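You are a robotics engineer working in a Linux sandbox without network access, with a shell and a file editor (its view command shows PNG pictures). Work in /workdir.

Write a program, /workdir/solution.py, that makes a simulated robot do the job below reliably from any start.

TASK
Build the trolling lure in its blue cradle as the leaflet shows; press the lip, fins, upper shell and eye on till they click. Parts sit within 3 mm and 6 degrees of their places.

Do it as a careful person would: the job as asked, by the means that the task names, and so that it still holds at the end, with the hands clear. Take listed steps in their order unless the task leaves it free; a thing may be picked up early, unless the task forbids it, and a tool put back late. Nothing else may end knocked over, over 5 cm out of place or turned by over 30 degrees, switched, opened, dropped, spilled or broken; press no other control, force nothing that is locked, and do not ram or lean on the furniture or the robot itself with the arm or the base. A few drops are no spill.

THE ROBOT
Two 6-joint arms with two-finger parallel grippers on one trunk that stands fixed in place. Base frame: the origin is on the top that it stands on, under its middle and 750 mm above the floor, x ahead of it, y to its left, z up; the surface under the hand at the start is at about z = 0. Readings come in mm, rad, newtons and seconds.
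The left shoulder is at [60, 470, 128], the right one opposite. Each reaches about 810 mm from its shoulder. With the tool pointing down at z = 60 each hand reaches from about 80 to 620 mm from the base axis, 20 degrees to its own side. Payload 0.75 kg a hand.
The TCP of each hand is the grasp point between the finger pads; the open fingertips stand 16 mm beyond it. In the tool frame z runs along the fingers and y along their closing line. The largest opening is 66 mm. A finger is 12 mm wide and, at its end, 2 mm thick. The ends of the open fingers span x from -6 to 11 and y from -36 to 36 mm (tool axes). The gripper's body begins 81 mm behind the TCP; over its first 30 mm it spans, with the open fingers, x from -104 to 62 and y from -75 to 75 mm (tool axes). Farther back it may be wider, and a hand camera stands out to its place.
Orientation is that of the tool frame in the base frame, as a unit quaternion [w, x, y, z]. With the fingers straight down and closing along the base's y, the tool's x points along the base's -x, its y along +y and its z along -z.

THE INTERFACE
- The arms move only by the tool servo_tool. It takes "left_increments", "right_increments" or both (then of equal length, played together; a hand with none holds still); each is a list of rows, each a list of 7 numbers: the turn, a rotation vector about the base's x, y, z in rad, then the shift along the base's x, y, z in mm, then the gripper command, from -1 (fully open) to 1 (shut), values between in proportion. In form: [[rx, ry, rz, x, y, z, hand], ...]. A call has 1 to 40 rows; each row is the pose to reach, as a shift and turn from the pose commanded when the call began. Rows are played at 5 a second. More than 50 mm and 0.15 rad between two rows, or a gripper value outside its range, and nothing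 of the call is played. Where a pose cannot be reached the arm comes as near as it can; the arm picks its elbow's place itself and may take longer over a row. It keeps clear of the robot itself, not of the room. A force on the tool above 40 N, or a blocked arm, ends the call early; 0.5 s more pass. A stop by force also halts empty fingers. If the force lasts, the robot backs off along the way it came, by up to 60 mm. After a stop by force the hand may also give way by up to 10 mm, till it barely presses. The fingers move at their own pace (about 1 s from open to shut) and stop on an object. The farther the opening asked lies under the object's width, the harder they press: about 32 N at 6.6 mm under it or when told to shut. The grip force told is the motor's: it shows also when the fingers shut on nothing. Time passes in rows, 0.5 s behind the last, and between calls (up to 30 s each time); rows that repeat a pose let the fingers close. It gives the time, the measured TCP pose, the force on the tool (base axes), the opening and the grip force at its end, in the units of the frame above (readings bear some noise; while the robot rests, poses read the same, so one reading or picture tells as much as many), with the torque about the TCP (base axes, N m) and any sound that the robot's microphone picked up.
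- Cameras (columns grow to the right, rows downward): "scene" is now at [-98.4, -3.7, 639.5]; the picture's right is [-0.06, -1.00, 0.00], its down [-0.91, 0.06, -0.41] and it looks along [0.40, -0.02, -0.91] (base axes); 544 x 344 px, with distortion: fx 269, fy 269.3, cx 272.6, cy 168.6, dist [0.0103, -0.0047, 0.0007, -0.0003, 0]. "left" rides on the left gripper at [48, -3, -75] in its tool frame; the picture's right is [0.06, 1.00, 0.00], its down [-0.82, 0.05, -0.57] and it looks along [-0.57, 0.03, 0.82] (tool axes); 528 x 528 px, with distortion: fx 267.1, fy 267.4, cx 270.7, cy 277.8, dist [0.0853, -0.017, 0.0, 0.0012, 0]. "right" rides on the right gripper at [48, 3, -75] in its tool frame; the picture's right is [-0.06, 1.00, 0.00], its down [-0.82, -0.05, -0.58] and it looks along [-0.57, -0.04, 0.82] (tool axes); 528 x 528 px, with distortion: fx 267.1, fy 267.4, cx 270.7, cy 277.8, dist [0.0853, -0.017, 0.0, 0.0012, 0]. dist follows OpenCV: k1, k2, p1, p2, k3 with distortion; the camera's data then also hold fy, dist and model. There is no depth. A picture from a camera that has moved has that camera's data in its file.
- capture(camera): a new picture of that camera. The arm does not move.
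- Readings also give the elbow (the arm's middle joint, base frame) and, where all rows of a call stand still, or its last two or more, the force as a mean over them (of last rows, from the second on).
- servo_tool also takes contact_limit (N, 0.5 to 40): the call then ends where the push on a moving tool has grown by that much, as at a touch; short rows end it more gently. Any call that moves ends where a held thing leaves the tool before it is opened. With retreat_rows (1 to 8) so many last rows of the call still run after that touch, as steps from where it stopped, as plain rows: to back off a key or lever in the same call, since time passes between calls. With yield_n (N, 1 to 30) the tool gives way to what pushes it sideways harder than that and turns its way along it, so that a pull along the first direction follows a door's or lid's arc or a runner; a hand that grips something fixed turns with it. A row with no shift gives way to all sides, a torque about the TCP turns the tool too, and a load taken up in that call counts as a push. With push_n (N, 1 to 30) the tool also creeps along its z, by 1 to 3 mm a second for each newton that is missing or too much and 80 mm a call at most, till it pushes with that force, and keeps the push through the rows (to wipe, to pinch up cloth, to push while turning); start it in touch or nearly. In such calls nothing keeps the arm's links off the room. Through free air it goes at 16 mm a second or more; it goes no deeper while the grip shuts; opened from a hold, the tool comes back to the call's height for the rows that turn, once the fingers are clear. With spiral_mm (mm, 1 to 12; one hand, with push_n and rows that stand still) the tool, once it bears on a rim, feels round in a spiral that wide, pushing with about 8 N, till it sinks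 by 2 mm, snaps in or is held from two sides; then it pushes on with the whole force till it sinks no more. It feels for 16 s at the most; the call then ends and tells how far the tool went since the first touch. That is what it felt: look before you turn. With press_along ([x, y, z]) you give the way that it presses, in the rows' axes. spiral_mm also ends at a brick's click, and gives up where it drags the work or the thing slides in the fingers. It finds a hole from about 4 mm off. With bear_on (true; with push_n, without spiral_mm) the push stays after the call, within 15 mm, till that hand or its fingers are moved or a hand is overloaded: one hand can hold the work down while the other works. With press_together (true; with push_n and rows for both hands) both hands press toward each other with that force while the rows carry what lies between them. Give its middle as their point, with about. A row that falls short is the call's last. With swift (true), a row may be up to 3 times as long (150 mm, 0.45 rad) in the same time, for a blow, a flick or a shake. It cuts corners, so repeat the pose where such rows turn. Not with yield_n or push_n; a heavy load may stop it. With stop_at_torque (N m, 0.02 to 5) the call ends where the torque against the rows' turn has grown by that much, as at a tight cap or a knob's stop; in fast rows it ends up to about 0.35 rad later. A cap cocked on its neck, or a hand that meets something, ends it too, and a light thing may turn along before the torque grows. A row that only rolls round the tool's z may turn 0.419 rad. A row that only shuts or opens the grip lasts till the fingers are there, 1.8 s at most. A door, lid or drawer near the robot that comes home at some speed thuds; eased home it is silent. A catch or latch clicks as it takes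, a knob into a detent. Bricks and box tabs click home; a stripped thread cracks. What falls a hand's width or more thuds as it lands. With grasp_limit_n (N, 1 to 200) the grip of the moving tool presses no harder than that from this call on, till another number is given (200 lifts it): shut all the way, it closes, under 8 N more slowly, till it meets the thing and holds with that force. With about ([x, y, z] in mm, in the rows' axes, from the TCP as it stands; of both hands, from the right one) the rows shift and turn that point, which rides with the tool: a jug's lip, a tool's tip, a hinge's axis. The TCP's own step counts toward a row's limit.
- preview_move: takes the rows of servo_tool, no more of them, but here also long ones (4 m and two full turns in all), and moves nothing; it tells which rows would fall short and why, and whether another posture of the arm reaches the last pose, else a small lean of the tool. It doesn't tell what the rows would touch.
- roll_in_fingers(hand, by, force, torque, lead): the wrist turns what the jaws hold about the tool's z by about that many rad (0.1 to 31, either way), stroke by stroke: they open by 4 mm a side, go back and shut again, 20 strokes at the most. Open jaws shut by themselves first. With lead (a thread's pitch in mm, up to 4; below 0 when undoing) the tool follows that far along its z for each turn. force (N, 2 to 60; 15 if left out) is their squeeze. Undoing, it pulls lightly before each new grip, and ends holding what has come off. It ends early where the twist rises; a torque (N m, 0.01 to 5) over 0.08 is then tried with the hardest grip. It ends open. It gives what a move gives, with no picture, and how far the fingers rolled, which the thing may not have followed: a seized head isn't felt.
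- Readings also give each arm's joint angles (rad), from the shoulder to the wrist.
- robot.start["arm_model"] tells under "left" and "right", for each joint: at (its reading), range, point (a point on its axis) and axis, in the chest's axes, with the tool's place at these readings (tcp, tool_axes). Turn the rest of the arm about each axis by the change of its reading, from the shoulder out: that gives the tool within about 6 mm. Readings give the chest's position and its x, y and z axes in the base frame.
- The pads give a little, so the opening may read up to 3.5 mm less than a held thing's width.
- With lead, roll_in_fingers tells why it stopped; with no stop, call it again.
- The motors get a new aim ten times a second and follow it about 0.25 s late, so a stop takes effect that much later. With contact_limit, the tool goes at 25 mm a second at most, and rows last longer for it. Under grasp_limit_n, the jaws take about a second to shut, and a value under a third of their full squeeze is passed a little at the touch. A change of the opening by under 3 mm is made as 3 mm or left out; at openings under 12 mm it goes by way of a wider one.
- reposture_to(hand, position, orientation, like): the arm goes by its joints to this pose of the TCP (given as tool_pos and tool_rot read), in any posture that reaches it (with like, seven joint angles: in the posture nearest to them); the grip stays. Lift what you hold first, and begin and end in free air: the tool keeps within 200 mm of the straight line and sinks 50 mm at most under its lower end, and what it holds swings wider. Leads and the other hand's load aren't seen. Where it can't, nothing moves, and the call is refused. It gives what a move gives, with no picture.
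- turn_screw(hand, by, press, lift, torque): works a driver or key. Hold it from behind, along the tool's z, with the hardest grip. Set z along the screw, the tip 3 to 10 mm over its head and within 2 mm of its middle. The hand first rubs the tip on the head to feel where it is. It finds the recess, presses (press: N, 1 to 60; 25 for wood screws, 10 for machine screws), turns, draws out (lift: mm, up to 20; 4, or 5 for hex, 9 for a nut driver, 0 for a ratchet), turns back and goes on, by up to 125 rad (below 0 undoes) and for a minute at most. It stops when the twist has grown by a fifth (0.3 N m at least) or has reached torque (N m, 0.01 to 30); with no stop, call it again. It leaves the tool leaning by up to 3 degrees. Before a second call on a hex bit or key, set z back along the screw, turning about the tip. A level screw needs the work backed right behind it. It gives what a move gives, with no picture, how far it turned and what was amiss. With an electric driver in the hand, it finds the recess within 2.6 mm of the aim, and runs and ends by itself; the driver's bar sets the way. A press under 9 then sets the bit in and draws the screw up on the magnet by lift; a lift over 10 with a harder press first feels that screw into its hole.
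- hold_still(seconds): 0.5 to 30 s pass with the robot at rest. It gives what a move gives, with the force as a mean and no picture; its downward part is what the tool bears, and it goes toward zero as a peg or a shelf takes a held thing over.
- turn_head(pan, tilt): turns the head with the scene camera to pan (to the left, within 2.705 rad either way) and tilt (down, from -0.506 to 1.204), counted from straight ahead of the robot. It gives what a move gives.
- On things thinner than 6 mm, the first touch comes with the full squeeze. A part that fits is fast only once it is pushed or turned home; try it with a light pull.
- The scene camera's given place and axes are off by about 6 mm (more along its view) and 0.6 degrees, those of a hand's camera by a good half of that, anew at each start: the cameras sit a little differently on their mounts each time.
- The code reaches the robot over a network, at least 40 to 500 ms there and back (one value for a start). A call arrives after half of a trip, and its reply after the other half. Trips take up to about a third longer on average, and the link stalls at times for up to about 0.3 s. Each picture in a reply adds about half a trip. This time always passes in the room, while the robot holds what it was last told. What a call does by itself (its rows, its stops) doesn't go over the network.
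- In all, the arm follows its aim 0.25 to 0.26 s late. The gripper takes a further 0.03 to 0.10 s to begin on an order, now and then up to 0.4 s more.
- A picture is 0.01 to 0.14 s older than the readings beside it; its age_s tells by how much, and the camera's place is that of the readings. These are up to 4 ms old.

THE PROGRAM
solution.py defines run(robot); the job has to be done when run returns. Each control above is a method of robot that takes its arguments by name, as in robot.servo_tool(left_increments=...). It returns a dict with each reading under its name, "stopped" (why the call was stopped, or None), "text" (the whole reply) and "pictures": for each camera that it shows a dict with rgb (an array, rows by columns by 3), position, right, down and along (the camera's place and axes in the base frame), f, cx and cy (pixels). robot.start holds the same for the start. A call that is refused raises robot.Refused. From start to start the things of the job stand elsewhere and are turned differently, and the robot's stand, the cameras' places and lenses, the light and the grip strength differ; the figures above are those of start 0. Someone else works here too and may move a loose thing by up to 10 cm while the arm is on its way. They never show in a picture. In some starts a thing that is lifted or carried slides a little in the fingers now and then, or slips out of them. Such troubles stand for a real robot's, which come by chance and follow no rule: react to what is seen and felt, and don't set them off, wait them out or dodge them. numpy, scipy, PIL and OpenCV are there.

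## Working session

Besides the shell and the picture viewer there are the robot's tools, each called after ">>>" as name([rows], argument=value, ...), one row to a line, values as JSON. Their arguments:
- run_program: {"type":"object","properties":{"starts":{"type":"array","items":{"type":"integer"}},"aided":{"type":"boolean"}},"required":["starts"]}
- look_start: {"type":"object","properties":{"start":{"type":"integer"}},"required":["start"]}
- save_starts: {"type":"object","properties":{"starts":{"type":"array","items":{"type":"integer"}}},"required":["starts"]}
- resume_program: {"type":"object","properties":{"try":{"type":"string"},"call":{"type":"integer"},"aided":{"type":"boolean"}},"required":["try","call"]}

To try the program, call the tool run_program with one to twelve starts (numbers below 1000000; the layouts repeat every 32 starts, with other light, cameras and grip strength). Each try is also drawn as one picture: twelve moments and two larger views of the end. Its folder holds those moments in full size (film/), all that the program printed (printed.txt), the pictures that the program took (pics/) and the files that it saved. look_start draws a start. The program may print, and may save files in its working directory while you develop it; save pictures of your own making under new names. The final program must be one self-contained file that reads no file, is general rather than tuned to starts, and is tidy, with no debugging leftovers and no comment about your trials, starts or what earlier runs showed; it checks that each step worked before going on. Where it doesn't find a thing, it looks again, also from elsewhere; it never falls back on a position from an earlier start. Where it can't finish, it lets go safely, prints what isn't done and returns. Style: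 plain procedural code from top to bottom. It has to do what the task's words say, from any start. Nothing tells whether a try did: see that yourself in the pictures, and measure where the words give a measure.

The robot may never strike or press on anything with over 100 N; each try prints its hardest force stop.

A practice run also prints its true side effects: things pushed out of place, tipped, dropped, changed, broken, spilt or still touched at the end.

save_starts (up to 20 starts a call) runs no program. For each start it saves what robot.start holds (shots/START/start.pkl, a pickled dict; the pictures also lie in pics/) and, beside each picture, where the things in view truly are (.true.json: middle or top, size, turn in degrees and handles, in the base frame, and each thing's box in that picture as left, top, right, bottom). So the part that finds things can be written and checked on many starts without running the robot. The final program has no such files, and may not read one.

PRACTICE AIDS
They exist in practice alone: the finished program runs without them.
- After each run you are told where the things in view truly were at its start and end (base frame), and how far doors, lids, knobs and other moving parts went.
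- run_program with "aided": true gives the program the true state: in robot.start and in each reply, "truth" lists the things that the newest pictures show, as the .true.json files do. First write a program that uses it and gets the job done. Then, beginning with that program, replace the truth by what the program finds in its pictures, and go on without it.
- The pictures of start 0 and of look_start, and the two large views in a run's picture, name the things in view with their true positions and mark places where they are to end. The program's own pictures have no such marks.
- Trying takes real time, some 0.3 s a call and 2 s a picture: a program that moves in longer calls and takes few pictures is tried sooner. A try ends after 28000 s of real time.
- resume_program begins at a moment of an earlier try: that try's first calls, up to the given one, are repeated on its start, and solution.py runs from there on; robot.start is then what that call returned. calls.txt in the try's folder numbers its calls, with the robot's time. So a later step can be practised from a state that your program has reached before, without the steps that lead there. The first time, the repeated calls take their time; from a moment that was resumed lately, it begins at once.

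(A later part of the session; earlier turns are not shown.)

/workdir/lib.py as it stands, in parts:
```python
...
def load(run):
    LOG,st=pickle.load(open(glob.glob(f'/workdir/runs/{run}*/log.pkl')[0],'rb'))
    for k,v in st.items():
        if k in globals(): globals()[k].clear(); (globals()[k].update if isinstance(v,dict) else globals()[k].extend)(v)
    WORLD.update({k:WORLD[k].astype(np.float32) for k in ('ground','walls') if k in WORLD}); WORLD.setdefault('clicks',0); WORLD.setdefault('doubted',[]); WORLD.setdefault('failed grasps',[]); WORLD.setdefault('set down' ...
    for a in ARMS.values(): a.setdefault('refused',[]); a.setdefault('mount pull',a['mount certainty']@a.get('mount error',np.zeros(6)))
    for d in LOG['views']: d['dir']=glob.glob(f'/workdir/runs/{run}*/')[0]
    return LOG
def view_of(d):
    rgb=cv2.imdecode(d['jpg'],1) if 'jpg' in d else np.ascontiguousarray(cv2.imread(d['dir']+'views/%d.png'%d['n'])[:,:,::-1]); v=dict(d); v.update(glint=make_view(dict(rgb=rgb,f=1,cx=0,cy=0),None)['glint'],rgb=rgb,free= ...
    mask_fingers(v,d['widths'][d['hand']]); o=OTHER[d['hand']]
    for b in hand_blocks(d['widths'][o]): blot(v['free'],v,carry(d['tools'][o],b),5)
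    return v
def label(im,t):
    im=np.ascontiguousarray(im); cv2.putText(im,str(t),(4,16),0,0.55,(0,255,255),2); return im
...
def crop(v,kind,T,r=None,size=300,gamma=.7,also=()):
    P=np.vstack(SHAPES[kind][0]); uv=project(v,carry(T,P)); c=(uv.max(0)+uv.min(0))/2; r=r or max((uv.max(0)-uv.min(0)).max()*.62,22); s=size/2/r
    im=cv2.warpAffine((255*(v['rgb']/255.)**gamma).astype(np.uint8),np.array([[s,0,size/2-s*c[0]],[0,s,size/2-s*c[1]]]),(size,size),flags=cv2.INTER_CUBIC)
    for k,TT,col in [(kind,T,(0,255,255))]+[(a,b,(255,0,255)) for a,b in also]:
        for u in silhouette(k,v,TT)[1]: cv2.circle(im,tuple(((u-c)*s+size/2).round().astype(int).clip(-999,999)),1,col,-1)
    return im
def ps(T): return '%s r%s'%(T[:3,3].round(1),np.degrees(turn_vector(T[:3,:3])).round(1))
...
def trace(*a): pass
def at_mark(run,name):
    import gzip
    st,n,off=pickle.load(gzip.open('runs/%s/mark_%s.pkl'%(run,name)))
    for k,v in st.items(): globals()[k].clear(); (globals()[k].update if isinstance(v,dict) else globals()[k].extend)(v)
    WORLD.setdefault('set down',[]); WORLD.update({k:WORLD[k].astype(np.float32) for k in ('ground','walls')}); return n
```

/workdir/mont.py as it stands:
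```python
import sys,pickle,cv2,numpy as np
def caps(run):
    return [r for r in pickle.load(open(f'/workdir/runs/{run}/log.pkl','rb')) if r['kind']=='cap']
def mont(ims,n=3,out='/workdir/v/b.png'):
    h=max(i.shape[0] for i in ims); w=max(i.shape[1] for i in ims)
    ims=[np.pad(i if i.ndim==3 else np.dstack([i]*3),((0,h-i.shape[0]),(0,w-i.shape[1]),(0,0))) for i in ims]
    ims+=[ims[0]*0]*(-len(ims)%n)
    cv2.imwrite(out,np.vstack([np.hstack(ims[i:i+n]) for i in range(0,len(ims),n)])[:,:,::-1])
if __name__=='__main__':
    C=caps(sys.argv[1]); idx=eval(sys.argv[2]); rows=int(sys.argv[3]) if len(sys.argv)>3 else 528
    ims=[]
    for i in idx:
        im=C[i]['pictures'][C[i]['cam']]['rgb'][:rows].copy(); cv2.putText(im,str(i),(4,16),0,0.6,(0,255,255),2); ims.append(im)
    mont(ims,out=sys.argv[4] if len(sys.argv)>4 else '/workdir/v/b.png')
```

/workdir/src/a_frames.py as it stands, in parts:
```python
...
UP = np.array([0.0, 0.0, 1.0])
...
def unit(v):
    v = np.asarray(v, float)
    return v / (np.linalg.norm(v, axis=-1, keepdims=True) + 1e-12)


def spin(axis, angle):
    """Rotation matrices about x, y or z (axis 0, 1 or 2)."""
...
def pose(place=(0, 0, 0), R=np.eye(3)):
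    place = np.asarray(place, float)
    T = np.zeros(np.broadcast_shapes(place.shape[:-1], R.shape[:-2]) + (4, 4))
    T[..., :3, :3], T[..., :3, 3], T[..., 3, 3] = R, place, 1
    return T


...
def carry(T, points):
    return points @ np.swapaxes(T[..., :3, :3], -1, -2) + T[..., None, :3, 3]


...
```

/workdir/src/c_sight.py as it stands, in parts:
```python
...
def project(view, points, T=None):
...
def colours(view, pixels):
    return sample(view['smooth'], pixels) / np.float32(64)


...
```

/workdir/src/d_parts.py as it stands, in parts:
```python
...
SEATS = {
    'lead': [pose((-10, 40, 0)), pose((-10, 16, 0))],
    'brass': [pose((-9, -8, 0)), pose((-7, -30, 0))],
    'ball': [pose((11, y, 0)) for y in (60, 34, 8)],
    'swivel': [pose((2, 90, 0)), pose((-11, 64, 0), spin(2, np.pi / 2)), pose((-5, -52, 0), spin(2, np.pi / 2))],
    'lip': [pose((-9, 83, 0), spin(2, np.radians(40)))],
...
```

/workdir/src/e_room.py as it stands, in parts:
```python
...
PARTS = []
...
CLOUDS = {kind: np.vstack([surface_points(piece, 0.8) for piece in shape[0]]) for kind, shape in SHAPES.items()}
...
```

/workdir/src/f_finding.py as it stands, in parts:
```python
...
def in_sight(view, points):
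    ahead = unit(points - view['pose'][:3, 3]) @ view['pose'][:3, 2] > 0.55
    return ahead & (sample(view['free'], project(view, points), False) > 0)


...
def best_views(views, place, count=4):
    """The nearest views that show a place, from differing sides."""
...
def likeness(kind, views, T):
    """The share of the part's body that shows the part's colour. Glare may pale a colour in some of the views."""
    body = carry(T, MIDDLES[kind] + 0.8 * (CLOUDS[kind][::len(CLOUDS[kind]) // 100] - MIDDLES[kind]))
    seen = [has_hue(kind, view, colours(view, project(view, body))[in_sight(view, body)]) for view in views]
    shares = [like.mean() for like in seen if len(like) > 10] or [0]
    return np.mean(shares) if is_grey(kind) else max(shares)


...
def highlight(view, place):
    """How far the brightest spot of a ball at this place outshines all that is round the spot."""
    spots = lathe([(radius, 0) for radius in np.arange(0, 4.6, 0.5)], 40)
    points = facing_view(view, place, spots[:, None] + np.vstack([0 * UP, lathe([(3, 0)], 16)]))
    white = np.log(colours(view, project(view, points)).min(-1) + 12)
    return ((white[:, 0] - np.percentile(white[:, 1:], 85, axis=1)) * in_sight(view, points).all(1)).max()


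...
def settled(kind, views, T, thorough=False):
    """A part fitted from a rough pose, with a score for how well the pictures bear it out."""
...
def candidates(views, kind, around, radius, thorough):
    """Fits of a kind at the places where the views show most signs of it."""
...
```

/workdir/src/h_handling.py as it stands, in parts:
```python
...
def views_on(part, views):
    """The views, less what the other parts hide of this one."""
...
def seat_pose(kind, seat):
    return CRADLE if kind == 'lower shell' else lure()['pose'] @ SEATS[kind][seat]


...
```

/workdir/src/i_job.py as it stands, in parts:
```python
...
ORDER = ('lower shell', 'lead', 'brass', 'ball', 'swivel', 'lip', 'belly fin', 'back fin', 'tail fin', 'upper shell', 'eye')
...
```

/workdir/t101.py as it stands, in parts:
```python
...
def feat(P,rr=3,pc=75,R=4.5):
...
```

View /workdir/v/b.png

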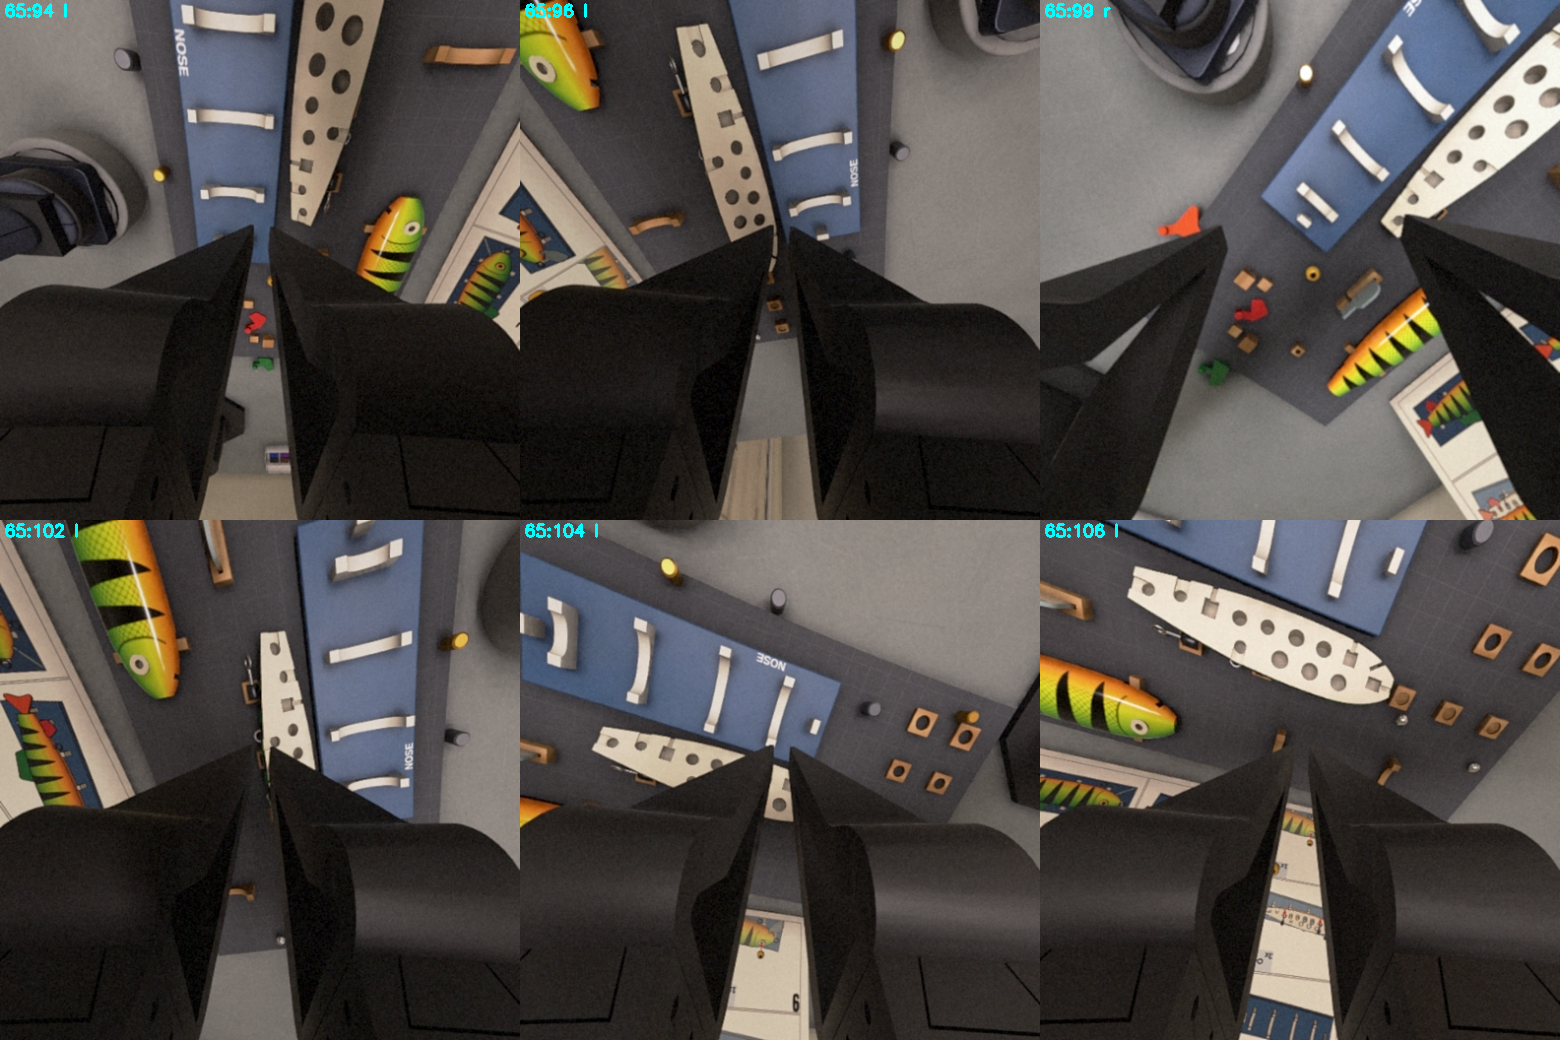

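```bash
cd /workdir; cat src/g_grasps.py
```

```text
# ---------------------------------------------------------------- choosing a grasp

def grasps(width, contact, yaws, depths, leans=np.arange(-50, 51, 10), price=0.0):
    """Rows of a tool pose in a part's frame, the part's width there and a price. The fingers close level
    through a point, lean about their closing line and end so far past the point, which may lie
    toward their lower corner."""
    return [(pose(contact, spin(2, np.radians(yaw)) @ spin(1, np.radians(lean)) @ DOWN) @ pose((aside, 0, depth)),
             width, price + 1.2 * rank + 0.4 * abs(aside))
            for rank, depth in enumerate(depths) for yaw in yaws for lean in leans
            for aside in {0, 2.5 * np.sign(np.sin(np.radians(2 * lean)).round(3)) * (width < 20)}]


def from_below(rows):
    return [(pose(R=spin(1, np.pi)) @ T, width, price) for T, width, price in rows]


ALONG_X, ALONG_Y, ANY_WAY, UPRIGHT = (90, 270), (0, 180), (0,), (-10, 0, 10)
GRASPS = {
    'lower shell': [row for y, price in ((8, 0), (37, 1), (22, 2)) for leans, more in (((0,), 0), (UPRIGHT, 2))
                    for row in grasps(54, (0, y, 0), ALONG_X, (6, 4), leans, price + more)],
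    'upper shell': grasps(54, (0, 30, 5), ALONG_X, (3, 1.5), (-20, *UPRIGHT, 20)),
    'lead': grasps(13, (0, 0, 6.5), ANY_WAY, (3.5, 1.5)), 'brass': grasps(11, (0, 0, 6), ANY_WAY, (3.5, 1.5)),
    'ball': grasps(12, (0, 0, 0), ANY_WAY, (2.5, 1)),
    'swivel': grasps(10, (0, 0, 0), ALONG_X, (0.7,), (0,)) + grasps(10, (0, 0, 0), ALONG_X, (0.7,), price=3)
    + grasps(10, (0, 0, 0), ALONG_X, (-0.2,), (0,), price=20),
    'lip': grasps(3, (0, 7.5, 4.5), ALONG_X, (2.5, 1)), 'eye': grasps(14, (0, 0, 3), ANY_WAY, (1.8, 0.5)),
    'belly fin': grasps(9, (0, 0, 4), ALONG_Y, (2, 0.8)), 'back fin': grasps(9, (0, 0, 4), ALONG_Y, (2, 0.8)),
    'tail fin': grasps(9, (0, 0, 4), ALONG_X, (2, 0.8))}
# Grasps that only serve to turn a part over, to stand it up or to take it out of a corner.
STEEP = (-90, -70, -60, 60, 70, 90)
FINS = ('belly fin', 'back fin', 'tail fin')
TURNING = {'lip': [from_below(GRASPS['lip'])]}
TURNING.update(lead=[grasps(13, (0, 0, 3), ANY_WAY, (2.5,), STEEP)], brass=[grasps(11, (0, 0, 3), ANY_WAY, (2.5,), STEEP)],
               eye=[grasps(14, (0, 0, 3), ANY_WAY, (2.5, 1), np.arange(60, 301, 10))])
for round_part, length, centre in (('lead', 22, 0), ('brass', 20, 0), ('eye', 14.3, 2.15)):
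    TURNING[round_part].append([(pose((0, 0, centre), spin(0, np.pi / 2)) @ pose((aside, 0, 2.5)), length, 2 + abs(aside))
                                for aside in (0, -3, 3)])
for fin, yaws, blade in zip(FINS, (ALONG_Y, ALONG_Y, ALONG_X), ((-21, -7, 0), (22, -3, 0), (0, -28, 0))):
    TURNING[fin] = [from_below(grasps(9, (0, 0, 4), yaws, (2, 0.8), np.arange(-60, 61, 10))),
                    [(T @ pose((aside, 0, 0)), width, price + 2) for aside in (-2.5, 2.5)
                     for T, width, price in grasps(9, (0, 0, 4), range(0, 360, 30), (1.2,), (0,))],
                    [(pose(blade, R @ spin(0, side * np.pi / 2)), 3, 0) for R in YAWS for side in (1, -1)]]
TURNING['swivel'] = [[(pose(R=roll) @ T, width, price) for T, width, price in GRASPS['swivel']] for roll in ROLLS[1:]]
BY_THE_ENDS = np.array([pose((0, 24.75, 0), spin(2, yaw) @ spin(1, lean) @ DOWN) @ pose((-5.3 * np.sign(lean), 0, 1.3))
                        for yaw in (0, np.pi) for lean in np.radians((-50, -47, 36, 39, 42))])
TURNING['lip'].append([(T, 49.5, 0) for T in BY_THE_ENDS])
TURNING['lip'] += [[(pose((0, y, 0), face @ ON_SIDE @ spin(2, yaw) @ DOWN) @ pose((0, 0, 1)), width, 0)
                    for face in OVER for yaw in (np.pi / 2, -np.pi / 2)] for y, width in ((38, 34.6), (9, 14))]
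# How high over its seat a part meets the lure, and how high it may be when the fingers let go.
ENTRY = {'lower shell': 14, 'upper shell': 11, 'lead': 11, 'brass': 10, 'ball': 6.5, 'swivel': 5, 'lip': 7.5, 'eye': 6,
         'belly fin': 6, 'back fin': 6, 'tail fin': 6}
RELEASE = dict(dict.fromkeys(SHAPES, 0.7), lead=2.5, brass=2.5, ball=4, swivel=2.4)
LOWEST = dict(RELEASE, swivel=-1)      # a swivel that drops rolls over, so it is set right down
# How much wider than a part the fingers stand when they go round it, and when they leave it.
PLAY, LEAVE = 9, 5


def nearest_same(kind, T, goal):
    """The goal, turned as near to T as the part's symmetry allows."""
    if kind == 'ball':
        return pose(goal[:3, 3], T[:3, :3])
    goals = goal @ SAME[kind]
    goal = goals[np.linalg.norm(gap(goals, T)[:, :3], axis=1).argmin()]
    return nudged(goal, gap(goal, T) * [0, 0, len(goals) > 2, 0, 0, 0])


def room_without(part):
    """The height map less this part, widened by several margins."""
    heights = height_map([part])
    return {by: widened(heights, by) for by in (0, 1, 3, 6, 10)}


def strain(hand, T, width, play, room, flattest=-0.55):
    """How unwelcome poses are to the arm, and for what stands near the fingers."""
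    cost = np.maximum(effort(hand, T), effort(hand, shifted(T, 25 * UP)))
    usable = np.isfinite(cost) & (T[..., 2, 2] < flattest)
    fingers = carry(T[usable], np.vstack([finger_points(width - 2), finger_points(width + play)]))
    index = cells(fingers)
    prices = np.select([clearance(room[by], T[usable], BODY) > 6 for by in (10, 6, 3)], [0, 15, 25], np.inf)
    for by, least, price in ((0, -1, 1000), (0, 0.2, 10), (1, 0.2, 3), (3, 0.2, 2), (6, 0.2, 0.7)):
        prices += price * ((fingers[..., 2] - room[by][index]).min(-1) < least)
    cost[usable] += prices
    return np.where(usable & (cost < 1000), cost, np.inf)


def repeats(T, earlier, within):
    """How many of the earlier poses are like each of these."""
    return sum((np.linalg.norm(T[..., :3, :] - one[:3], axis=-2) < [.3, .3, .3, within]).all(-1) for one in earlier)


def picks(hand, part, poses, width, room):
    """The lowest prices of taking the part with each of these grasps, and the tool's poses for it."""
    T = part['pose'] @ WAYS[part['kind']][:, None] @ poses
    prices = strain(hand, T, width, PLAY, room) + 0.1 * way_to(hand, T) + 3 * repeats(T, WORLD['failed grasps'], 8)
    return prices.min(0), T[prices.argmin(0), np.arange(len(poses))]


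def fittings(hand, kind, goal, poses, width, room):
    """The prices of these grasps at a goal and the tool's poses, for each way that the part may lie there."""
    T = shifted(goal, RELEASE[kind] * UP) @ WAYS[kind][:, None] @ poses
    return strain(hand, T, width, LEAVE, room) + 0.6 * np.abs(T[..., 1, 1]), T


def direct_plan(hand, part, goal, room):
    """The best way for a hand to take the part straight to its goal."""
    poses, widths, prices = (np.array(column) for column in zip(*GRASPS[part['kind']]))
    more, T = picks(hand, part, poses, widths[0], room)
    prices = prices + more + fittings(hand, part['kind'], goal, poses, widths[0], room)[0].min(0)
    return {'price': prices.min(), 'hand': hand, 'tool': T[prices.argmin()], 'width': widths[0], 'rest': None}


def free_spots(part, hands, heights):
    """A few places on the mat which these hands reach with ease, the first with ample room for the part."""
    spots = box(np.arange(-130, 131, 8), np.arange(-290, 291, 8), MAT_TOP)
    level = cv2.distanceTransform((heights == MAT_TOP).astype(np.uint8), cv2.DIST_L2, 5)[cells(spots)]
    cost = (np.linalg.norm(spots - part['pose'][:3, 3], axis=1) / 5
            + sum(np.maximum(np.abs(np.linalg.norm(spots - shoulder(hand), axis=1) - 410) - 70, 0) for hand in hands))
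    best = []
    for margin in (22, 22, 22, 5, 5):
        best.append(spots[(cost + 12 * np.maximum(min(RADII[part['kind']], 30) + margin - level, 0)).argmin()])
        cost[np.linalg.norm(spots - best[-1], axis=1) < 45] = np.inf
    return best


def set_on(kind, spot, R):
    """The poses of a part, turned like this, with its middle over a spot and its lowest point just above it."""
    T = pose(spot - R @ MIDDLES[kind], R)
    T[..., 2, 3] = spot[2] + 0.5 - (R[..., 2, :] @ np.vstack(SHAPES[kind][0]).T).min(-1)
    return T


def tilt_of(kind, R):
    """How far a part that is turned like this is from lying as it does in the lure."""
    upright = (R[..., 2, :] @ WAYS[kind][:, :3, 2].T).max(-1)
    return np.arccos(np.clip(upright, -1, 1)) * (kind != 'ball')


LEVEL_TURNS = (YAWS[:, None] @ spin(1, np.radians(np.arange(-60, 61, 10))) @ DOWN).reshape(-1, 3, 3)
# From what tilt these still come to stand when let go. If that is out of reach, they are laid in this other way,
# with a heading that lets the next grasp right them.
RIGHTING = {'eye': (0.15, ON_SIDE), **dict.fromkeys(FINS, (1.42, FLIP))}
# A lip must be stood up exactly or laid flat; one that is upside down is let go at a slant, to topple.
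LIP_RESTS = np.vstack([RESTING['lip']] + [YAWS @ spin(1, roll) for roll in (-np.pi / 2, 2.6, -2.6)])


def best_at_each_lean(poses, prices):
    leans = np.arctan2(poses[:, 2, 0], -poses[:, 2, 2]).round(2)
    return [np.where(leans == lean, prices, np.inf).argmin() for lean in np.unique(leans[np.isfinite(prices)])]


def landings(hand, part, goal, room):
    """Spots for this hand to set the part down, ways for it to lie, and the price of going on from each spot and way."""
    kind = part['kind']
    spots = free_spots(part, (hand, nearer_hand(goal[:3, 3])), room[0])
    lies = np.vstack([YAWS[:1 if len(WAYS[kind]) > 2 else None]] + [YAWS @ R for R in RIGHTING.get(kind, ())[1:]])
    rests = np.array([set_on(kind, spot, lies) for spot in spots])
    poses, widths, prices = (np.array(column) for column in zip(*GRASPS[kind]))
    flips = [T for T, _, _ in TURNING[kind][0] if T[:3, 2] @ unit(MIDDLES[kind]) > 0.55] if kind in FINS else []
    onward = np.full(rests.shape[:2], 20.0)
    for side in HANDS:
        cost = prices + fittings(side, kind, goal, poses, widths[0], room)[0].min(0)
        best = best_at_each_lean(poses, cost)
        T = rests[:, :, None, None] @ WAYS[kind][:24, None] @ np.reshape([*poses[best], *flips], (-1, 4, 4))
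        cost = strain(side, T, widths[0], PLAY, room) + np.r_[cost[best], np.zeros(len(flips))]
        onward = np.minimum(onward, cost.min((2, 3), initial=np.inf))
    return spots, lies, onward


def best_rest(hand, part, in_hand, width, landing, room):
    """The price of the best way to set down a part that is held like this, and the part's pose there."""
    kind, (spots, lies, onward) = part['kind'], landing
    cants = (0, 30, -30) if kind == 'swivel' else (45, -45) if kind in FINS and width < 4 else (0,)
    R = np.vstack([LEVEL_TURNS @ spin(0, cant) for cant in np.radians(cants)]) @ in_hand[:3, :3]
    R = LIP_RESTS if kind == 'lip' else R[(tilt_of(kind, R) < tilt_of(kind, R).min() + 0.6) | (kind in RIGHTING)]
    tilt, (most, halfway) = tilt_of(kind, R), RIGHTING.get(kind, (np.inf, FLIP))
    rests = np.array([set_on(kind, spot, R) for spot in spots])
    T = rests @ inverse(in_hand)
    cramped = np.arange(len(spots))[:, None] * 0.3 + (np.arange(len(spots))[:, None] > 2) * (1 + 10 * tilt)
    prices = strain(hand, T, width, LEAVE, room, -0.45 if kind in FINS else -0.55) + cramped
    prices += np.where(tilt < most, 14 * tilt + 30 * (kind in FINS) * np.maximum(tilt - 1.25, 0), 45 + 28 * np.abs(tilt - tilt_of(kind, halfway)))
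    lie = np.einsum('yij,rwij->ryw', lies, R[:, None] @ WAYS[kind][:, :3, :3]).max(2).argmax(1)
    prices += np.where((tilt < 0.4) | (tilt > most), onward[:, lie] - onward.min(), 5) + 3 * repeats(T, WORLD['set down'], 60)
    if kind == 'lip':
        flat = np.isfinite(prices) & (np.abs(R[:, 2, 0]) > 0.9)
        standing_up = [strain(side, rests[flat][:, None] @ BY_THE_ENDS, 49.5, PLAY, room) for side in HANDS if flat.any()]
        prices[flat] += np.sort(np.hstack(standing_up)).clip(0, 20)[:, :3].mean(1) if flat.any() else 0
    return prices.min(), rests.reshape(-1, 4, 4)[prices.argmin()]


def relay_plan(hand, part, goal, room):
    """The best way for a hand to set the part down again, better placed and turned for its way to the goal."""
    landing, plans = landings(hand, part, goal, room), [{'price': np.inf}]
    for rows in [GRASPS[part['kind']]] + TURNING.get(part['kind'], []):
        poses, widths, prices = (np.array(column) for column in zip(*rows))
        more, T = picks(hand, part, poses, widths[0], room)
        prices = prices + more
        for best in best_at_each_lean(poses, prices):
            price, rest = best_rest(hand, part, inverse(T[best]) @ part['pose'], widths[0], landing, room)
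            plans.append({'price': prices[best] + price, 'hand': hand, 'tool': T[best], 'width': widths[0], 'rest': rest})
    return min(plans, key=lambda plan: plan['price'])


def plan_for(part, goal, patience, hands=HANDS):
    """The best direct plan, or the best one by way of the mat if that is cheaper by more than the patience."""
    room = room_without(part)
    plans = [direct_plan(hand, part, goal, room) for hand in hands]
    if min(plan['price'] for plan in plans) > patience:
        relays = [relay_plan(hand, part, goal, room) for hand in hands]
        plans += [dict(plan, price=plan['price'] + patience) for plan in relays]
    return min(plans, key=lambda plan: plan['price'])
```

```bash
cd /workdir; cat > t109.py <<'E'
exec(open('lib.py').read())
run='045_start165'; L=load(run); at_mark(run,'lower shell0'); PARTS[:]=[p for p in PARTS if p['kind']!='lower shell']
V=[view_of(d) for d in L['views'] if d['n']>=93][:8]
kind='lower shell'
t0=time.time()
for th in (False,True):
  C=candidates(V,kind,(-48,10),(150,150),th); print(['%s%.2f'%(ps(c['pose']),c['score']) for c in sorted(C,key=lambda c:-c['score'])[:4]],time.time()-t0)
place=np.array([4,44,25.]); near=best_views(V,place,6)
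R=[settled(kind,near,pose((4,44+dy,32),spin(1,r)),True) for r in (-.7,-.35,0,.35,.7) for dy in (0,8)]
for c in R: print(ps(c['pose']),round(c['score'],2), round(likeness(kind,near,c['pose']),2))
c=max(R,key=lambda c:c['score'])
mont([crop(v,kind,c['pose'],size=500) for v in near],3)
pickle.dump(c['pose'],open('shell165.pkl','wb'))
E
python3 t109.py; grep -n "lower shell" src/d_parts.py src/c_sight.py | cut -c1-200
```

```text
['[ 1.  43.8 26.2] r[-0.4  5.2 -1.6]0.52', '[ 1.2 66.  24. ] r[-0.7 15.9 -4.2]0.28', '[ 2.1 68.7 26.7] r[ -15.    19.6 -175. ]0.26', '[ 3.2 91.5 23.8] r[ 14.1  17.6 173.8]0.25'] 1.6869754791259766
['[ 1.  43.8 26.3] r[-0.3  5.2 -1.6]0.52', '[ 1.  43.8 26.2] r[-0.4  5.2 -1.6]0.52', '[ 1.  43.8 26.2] r[-0.4  5.2 -1.6]0.52', '[ 1.  43.8 26.2] r[-0.4  5.2 -1.6]0.52'] 6.707326173782349
[-1.1 43.7 33. ] r[  1.4 -32.9  -1.6] 0.92 1.0
[-1.1 43.7 33. ] r[  1.4 -32.9  -1.6] 0.92 1.0
[-1.1 43.7 33. ] r[  1.4 -32.9  -1.6] 0.92 1.0
[-1.1 43.7 33. ] r[  1.4 -32.9  -1.6] 0.92 1.0
[-0.3 43.8 29.3] r[ 1.3 -0.2 -1. ] 0.52 1.0
[-1.1 43.7 33. ] r[  1.4 -32.9  -1.6] 0.92 1.0
[-0.2 43.8 29. ] r[ 1.2  0.2 -1. ] 0.51 1.0
[-0.1 43.8 28.8] r[ 1.1  0.4 -1. ] 0.51 1.0
[-0.1 43.8 28.7] r[ 1.   0.5 -1. ] 0.51 1.0
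[ 0.1 43.9 28.2] r[ 0.9  1.4 -1. ] 0.51 1.0
src/d_parts.py:92:    'lower shell': ([DOME * [1, 1, -1]], GREY, None, np.vstack(
src/d_parts.py:122:    """Which points the lower shell's face hides."""
```

View /workdir/v/b.png

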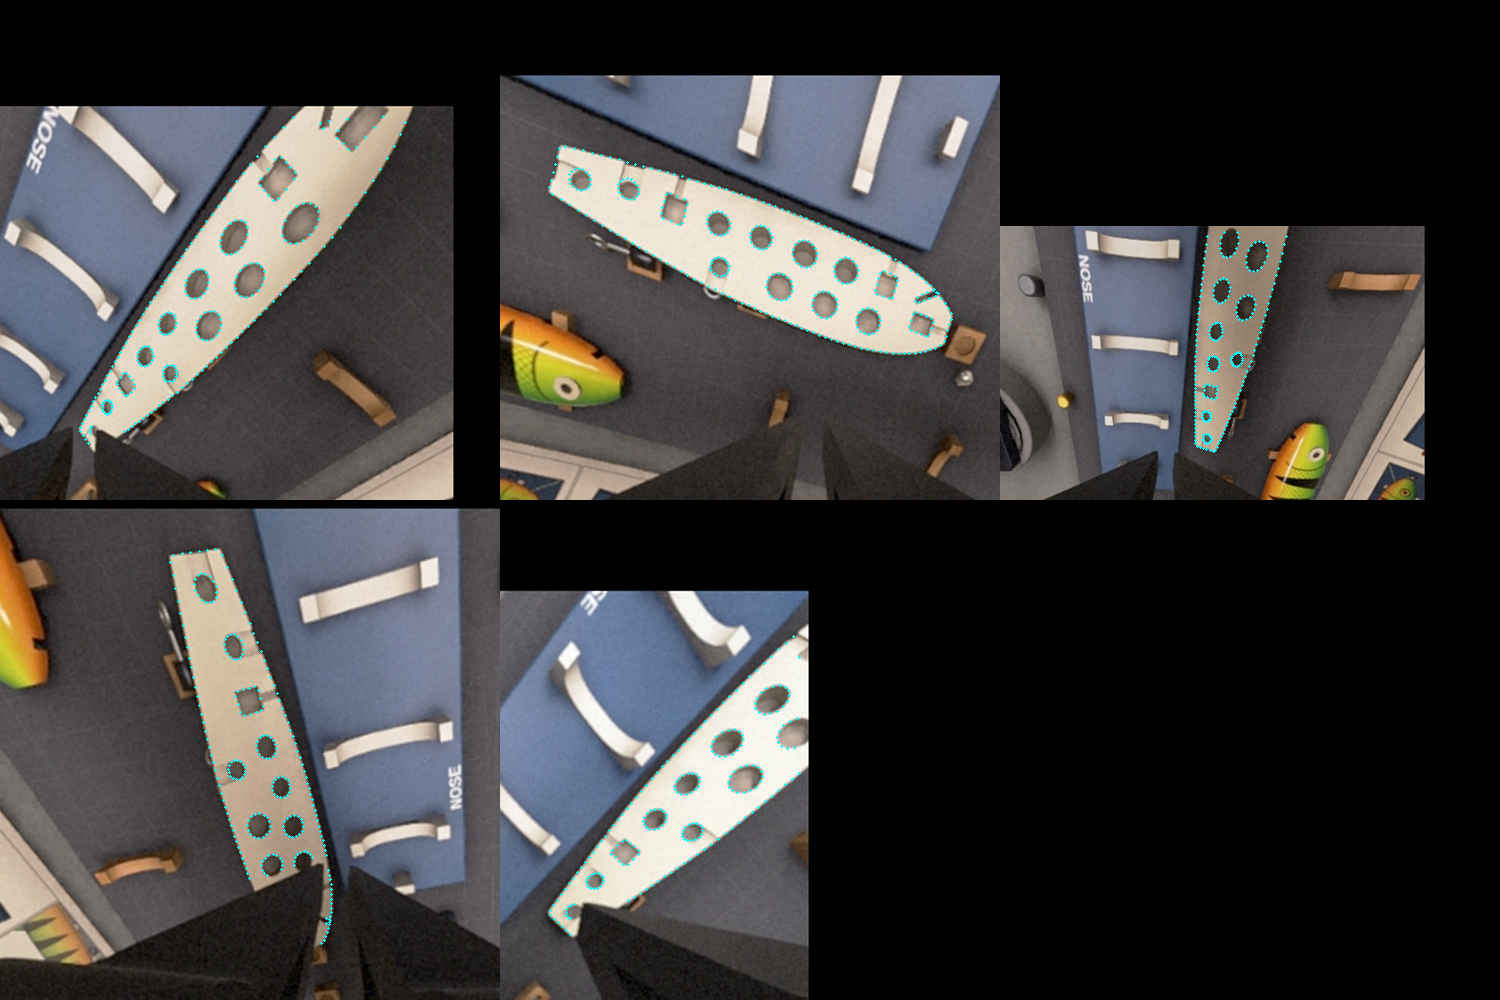

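```bash
cd /workdir; awk '$1>=1225 && $1<=1405' runs/045_start173/trace.txt | cut -c1-150 | grep -v search; grep -n "ball" runs/045_start173/trace.txt | head -20 | cut -c1-150; cat > t110.py <<'E'
exec(open('lib.py').read())
run='045_start173'; L=load(run)
V=[d for d in L['views'] if 1225<=d['n']<=1290]
print([(d['n'],d['hand']) for d in V])
ims=[]
for d in V:
    v=view_of(d); sh=[p for p in d['parts'] if p['kind']=='lower shell'][0]['pose']
    T=sh@SEATS['ball'][0]
    if in_sight(v,T[:3,3][None])[0]: ims.append(label(crop(v,'ball',T,r=45*267/np.linalg.norm(v['pose'][:3,3]-T[:3,3]),size=390,also=[('ball',pose((-112.7,64.9,27.7)))]),'%d h%.2f'%(d['n'],highlight(v,T[:3,3]))))
print([ (sh@S)[:3,3].round() for S in SEATS['ball']])
mont(ims[:8],4)
E
python3 t110.py
```

```text
1225 lure [-72. 2.5 44.1] r[ 0.1 0.8 -0.1] 0.83
1225 held [ 0.4 0.1 -1.3] r[ 0.7 -2.6 1.6] 0.76
1225 miss [ 0.9 2. -8.1] r[-1.6 0.1 1.6]
1230 lure [-72. 2.3 44.1] r[ 0.2 0.9 -0.2] 0.89
1230 held [ 0. -0.2 -0.7] r[-0.3 -0.9 0. ] 0.79
1230 miss [-0.3 -0.3 -0.1] r[-0.3 -0.4 -0.2]
1234 low [0.56 0.77 2.82] [-0.38 -1.4 15.4 ]
1234 press 12 [-71.78 -91.27 46.68] [-0. -1. 15.]
1234 press 15 [-71.78 -91.27 46.68] [-0. -1. 15.]
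1235 press 18 [-71.76 -91.34 46.69] [-1. -3. 16.]
1236 press 21 [-71.78 -91.33 46.58] [-1. 0. 18.]
1237 reply snap
1237 press 24 [-72.19 -91.56 45.58] [ 0. -0. 24.]
1243 lure [-72. 2.7 43.9] r[ 0.2 0.6 -0.1] 0.95
1253 seat [-0.2 -0. -0.1] r[ 0.1 -0.1 -0.1] 0.56 2
1253 seat [ 0. 0.1 -0.1] r[-0.5 -0.2 0. ] 0.57 3
1253 seat [-0.2 -0.2 0.2] r[0.1 0. 0.6] 0.50 3
1253 seat [-0.2 0.2 -0.1] r[-0. -0.3 -0. ] 0.48 3
1253 seat [-0.4 0.2 0.1] r[-0. -0.3 -0. ] 0.47 2
1253 seat [0. 0. 0.] r[-0. -0. 0.] 0.2563269 2
1260 seat [0. 0. 0.] r[-0. -0. 0.] 0.1997652 2
1403 strayed ball@[-112.7 64.9 27.7] s0.38 [-51.7 2.2 -16.3] r[ 0. -0. -0.]
1403 seat [-0.3 0.1 -0.1] r[ 0.2 -0.8 -0. ] 0.67 3
1403 seat [0. 0. 0.] r[-0. -0. 0.] 0.36732423 2
1403 seat [-0.5 0.2 -0.2] r[-0.2 -0.4 0. ] 0.67 3
1403 seat [0. 0. 0.] r[-0. -0. 0.] 0.60504055 3
1403 ===== ball 0
1403 MARK ball0 2786
1403 plan left ball@[-112.7 64.9 27.7] s0.38 False inf
123:347 ===== ball 0
124:347 MARK ball0 674
125:347 plan left ball@[-10.5 44.6 16. ] s0.76 False 0.06
126:357 confirm ball@[-10.5 44.6 16. ] s0.76 ball@[-10.1 44.5 16. ] s0.75
140:397 ===== ball 1
141:397 MARK ball1 766
142:397 plan left ball@[ 5.5 131.5 16. ] s0.60 False 0.58
143:404 confirm ball@[ 5.5 131.5 16. ] s0.60 ball@[ 5.1 131.9 16. ] s0.34
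160:440 ===== ball 2
161:440 MARK ball2 842
162:487 search ball 20 False {'ball': 1}
163:487 search ball 20 True {'ball': 1}
164:537 search ball 40 False {'ball': 1}
165:537 search ball 40 True {'ball': 1}
166:549 search ball 46 False {'ball': 1}
167:549 search ball 46 True {'ball': 1}
168:557 search ball 49 False {'ball': 1}
169:557 search ball 49 True {'ball': 1}
170:567 search ball 53 False {}
171:567 plan left ball@[-136.5 140.5 16. ] s0.46 False 0.51
[(1225, 'right'), (1229, 'left'), (1230, 'right'), (1242, 'left'), (1243, 'right'), (1246, 'left'), (1248, 'left'), (1251, 'right'), (1253, 'right'), (1256, 'left'), (1260, 'left'), (1262, 'left'), (1264, 'left'), (1266, 'left'), (1268, 'left'), (1270, 'left'), (1272, 'left'), (1275, 'left'), (1279, 'left'), (1281, 'left'), (1283, 'left'), (1287, 'left')]
[array([-61.,  63.,  44.]), array([-61.,  37.,  44.]), array([-61.,  11.,  44.])]
```

View /workdir/v/b.png

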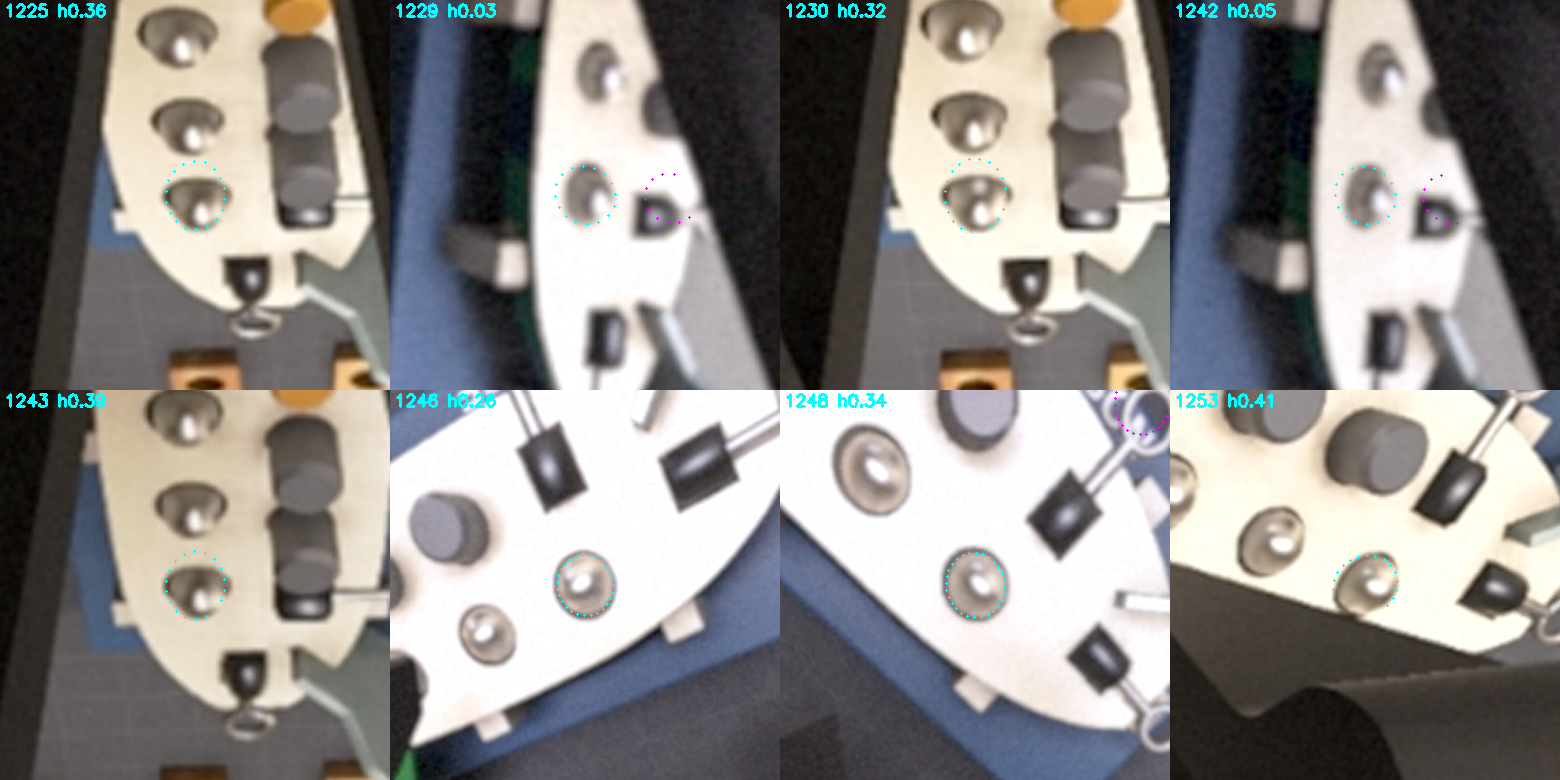

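```bash
cd /workdir; cat t100.py; cat t101.py; ls -la *.pkl
```

```text
exec(open('lib.py').read())
# dataset of rectified patches at ball seats
order=[(k,s) for k in ORDER for s in range(len(SEATS.get(k,[0])))]
out=[]
for f in sorted(glob.glob('runs/04[2]_start*')+glob.glob('runs/03[78]_start*')):
    L=load(f[5:]); ns=sorted({int(l.split()[0]) for l in open(f+'/trace.txt') if l.split()[1]=='seat'})
    for n in ns:
        D=[d for d in L['views'] if d['n']<=n][-2:]; tag=D[1]['tag']
        if tag[0] not in('brass','ball','swivel') : continue
        if '132' in f and n>364: continue
        PARTS[:]=D[1]['parts']; V=[view_of(d) for d in D]
        for s in range(3):
            filled=order.index(tag)>=order.index(('ball',s))
            p=[p for p in PARTS if (p['kind'],p['seat'])==('ball',s)]
            part=p[0] if p else dict(kind='ball',seat=s,pose=seat_pose('ball',s),hand=None)
            T=part['pose']; W=[v for v in views_on(part,V) if in_sight(v,carry(T,CLOUDS['ball'][::20])).mean()>.4]
            if not W: continue
            F,g=by_shine(W,T); old=g*outshines(W,F[:3,3],(4,))*is_near(F,T,4,1)
            P=[]
            for v in W:
                ray=unit(T[:3,3]-v['pose'][:3,3]); a=unit(np.cross(ray,UP+[.01,0,0])); b=np.cross(a,ray)
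                gr=np.arange(-10,10.1,.5); pts=T[:3,3]+gr[None,:,None]*a+gr[:,None,None]*b
                P.append((colours(v,project(v,pts)),in_sight(v,pts),ray,np.linalg.norm(T[:3,3]-v['pose'][:3,3])))
            out.append((f[5:].replace('_start','.'),n,s,filled,tag,old,P))
pickle.dump(out,open('balls.pkl','wb')); print(len(out))
exec(open('lib.py').read())
D=pickle.load(open('balls.pkl','rb'))
def feat(P,rr=3,pc=75,R=4.5):
    out=[]
    for rgb,seen,ray,dist in P:
        W=np.log(rgb.min(-1)+12).astype(np.float32)
        c=box(np.arange(-R,R+.1,.5),np.arange(-R,R+.1,.5),0)[:,:2]; c=c[np.hypot(*c.T)<=R]
        ring=lathe([(rr,0)],16)[:,:2]
        at=lambda p: sample(W,20+2*p)
        ok=sample(seen.astype(np.uint8),20+2*(c[:,None]+ring),False).all(-1)
        mid=at(c)
        out.append(((mid-np.percentile(at(c[:,None]+ring),pc,axis=-1))*ok).max())
    return out
for kw in (dict(),dict(pc=85),dict(pc=92),dict(R=3.5),dict(R=3.5,pc=85),dict(R=4,pc=80)):
  for agg in (np.max,):
    s=np.array([agg(feat(d[6],**kw)) for d in D]); f=np.array([d[3] for d in D]); own=np.array([d[4]==('ball',d[2]) for d in D])
    print(kw,'filled',np.sort(s[f])[[0,5,10,20,40]],'own',np.sort(s[own])[:5],np.median(s[f]).round(2),'empty',np.sort(s[~f])[::-1][:8])
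-rw-r--r-- 1 agent agent      3572 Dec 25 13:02 EL.pkl
-rw-r--r-- 1 agent agent     13945 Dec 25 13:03 EL2.pkl
-rw-r--r-- 1 agent agent     18897 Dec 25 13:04 EL3.pkl
-rw-r--r-- 1 agent agent 165588890 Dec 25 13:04 V.pkl
-rw-r--r-- 1 agent agent  29280506 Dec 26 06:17 balls.pkl
-rw-r--r-- 1 agent agent       388 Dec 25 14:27 dome.pkl
-rw-r--r-- 1 agent agent   5200164 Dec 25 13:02 grid.pkl
-rw-r--r-- 1 agent agent     65924 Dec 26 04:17 refusals.pkl
-rw-r--r-- 1 agent agent       278 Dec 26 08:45 shell165.pkl
-rw-r--r-- 1 agent agent   3622296 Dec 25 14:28 tex.pkl
```

```bash
cd /workdir; cat > t111.py <<'E'
exec(open('lib.py').read())
order=[(k,s) for k in ORDER for s in range(len(SEATS.get(k,[0])))]
out=[]
for f in sorted(glob.glob('runs/045_start*')):
    L=load(f[5:]); ns=sorted({int(l.split()[0]) for l in open(f+'/trace.txt') if l.split()[1]=='seat'})
    for n in ns:
        D=[d for d in L['views'] if d['n']<=n][-2:]; tag=D[1]['tag']
        if tag[0] not in('brass','ball','swivel','tail fin') or ('173' in f and n>1300): continue
        PARTS[:]=D[1]['parts']; V=[view_of(d) for d in D]
        if tag[0]=='tail fin': V+=[view_of(d) for d in L['views'] if d['n']<=n][-0:0] 
        for s in range(3):
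            filled=order.index(tag)>=order.index(('ball',s))
            p=[p for p in PARTS if (p['kind'],p['seat'])==('ball',s)]
            part=p[0] if p else dict(kind='ball',seat=s,pose=seat_pose('ball',s),hand=None)
            T=part['pose']; W=[v for v in views_on(part,V) if in_sight(v,carry(T,CLOUDS['ball'][::20])).mean()>.4]
            if not W: continue
            P=[]
            for v in W:
                ray=unit(T[:3,3]-v['pose'][:3,3]); a=unit(np.cross(ray,UP+[.01,0,0])); b=np.cross(a,ray)
                gr=np.arange(-10,10.1,.5); pts=T[:3,3]+gr[None,:,None]*a+gr[:,None,None]*b
                P.append((colours(v,project(v,pts)),in_sight(v,pts),ray,np.linalg.norm(T[:3,3]-v['pose'][:3,3])))
            out.append((f[5:].replace('_start','.'),n,s,filled,tag,0,P))
pickle.dump(out,open('balls2.pkl','wb')); print(len(out))
E
time python3 t111.py; cat > t112.py <<'E'
exec(open('t101.py').read().split('for kw')[0])
D+=pickle.load(open('balls2.pkl','rb'))
s=np.array([max(feat(d[6],pc=85)) for d in D]); f=np.array([d[3] for d in D])
print(f.sum(),(~f).sum(),np.sort(s[f])[:60],np.sort(s[~f])[::-1][:30])
ims=[]
for i in list(np.where(f)[0][np.argsort(s[f])[:30]])+list(np.where(~f)[0][np.argsort(-s[~f])[:20]]):
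    d=D[i]; k=np.argmax(feat(d[6],pc=85)); ims.append(label(cv2.resize(d[6][k][0].astype(np.uint8),(150,150),interpolation=cv2.INTER_CUBIC),'%s %.2f %d'%(d[0][-3:],s[i],d[2])))
mont(ims,10)
E
python3 t112.py
```

```text
276
680 371 [-0.   -0.   -0.    0.    0.22  0.23  0.26  0.26  0.26  0.27  0.27  0.28  0.28  0.28  0.3   0.31  0.32  0.33  0.33  0.34  0.34  0.34  0.36  0.36  0.37  0.37  0.37  0.38  0.39  0.39  0.4
  0.4   0.4   0.4   0.4   0.41  0.41  0.41  0.42  0.43  0.44  0.44  0.44  0.45  0.45  0.46  0.46  0.46  0.48  0.48  0.48  0.48  0.48  0.49  0.49  0.49  0.5   0.5   0.5   0.5 ] [0.38 0.31 0.31 0.22 0.22 0.19 0.19 0.19 0.18 0.18 0.17 0.16 0.16 0.16 0.16 0.16 0.15 0.15 0.15 0.14 0.14 0.14 0.14 0.14 0.14 0.14 0.14 0.14 0.14 0.14]
real	1m6.846s
user	1m6.194s
sys	0m5.156s
```

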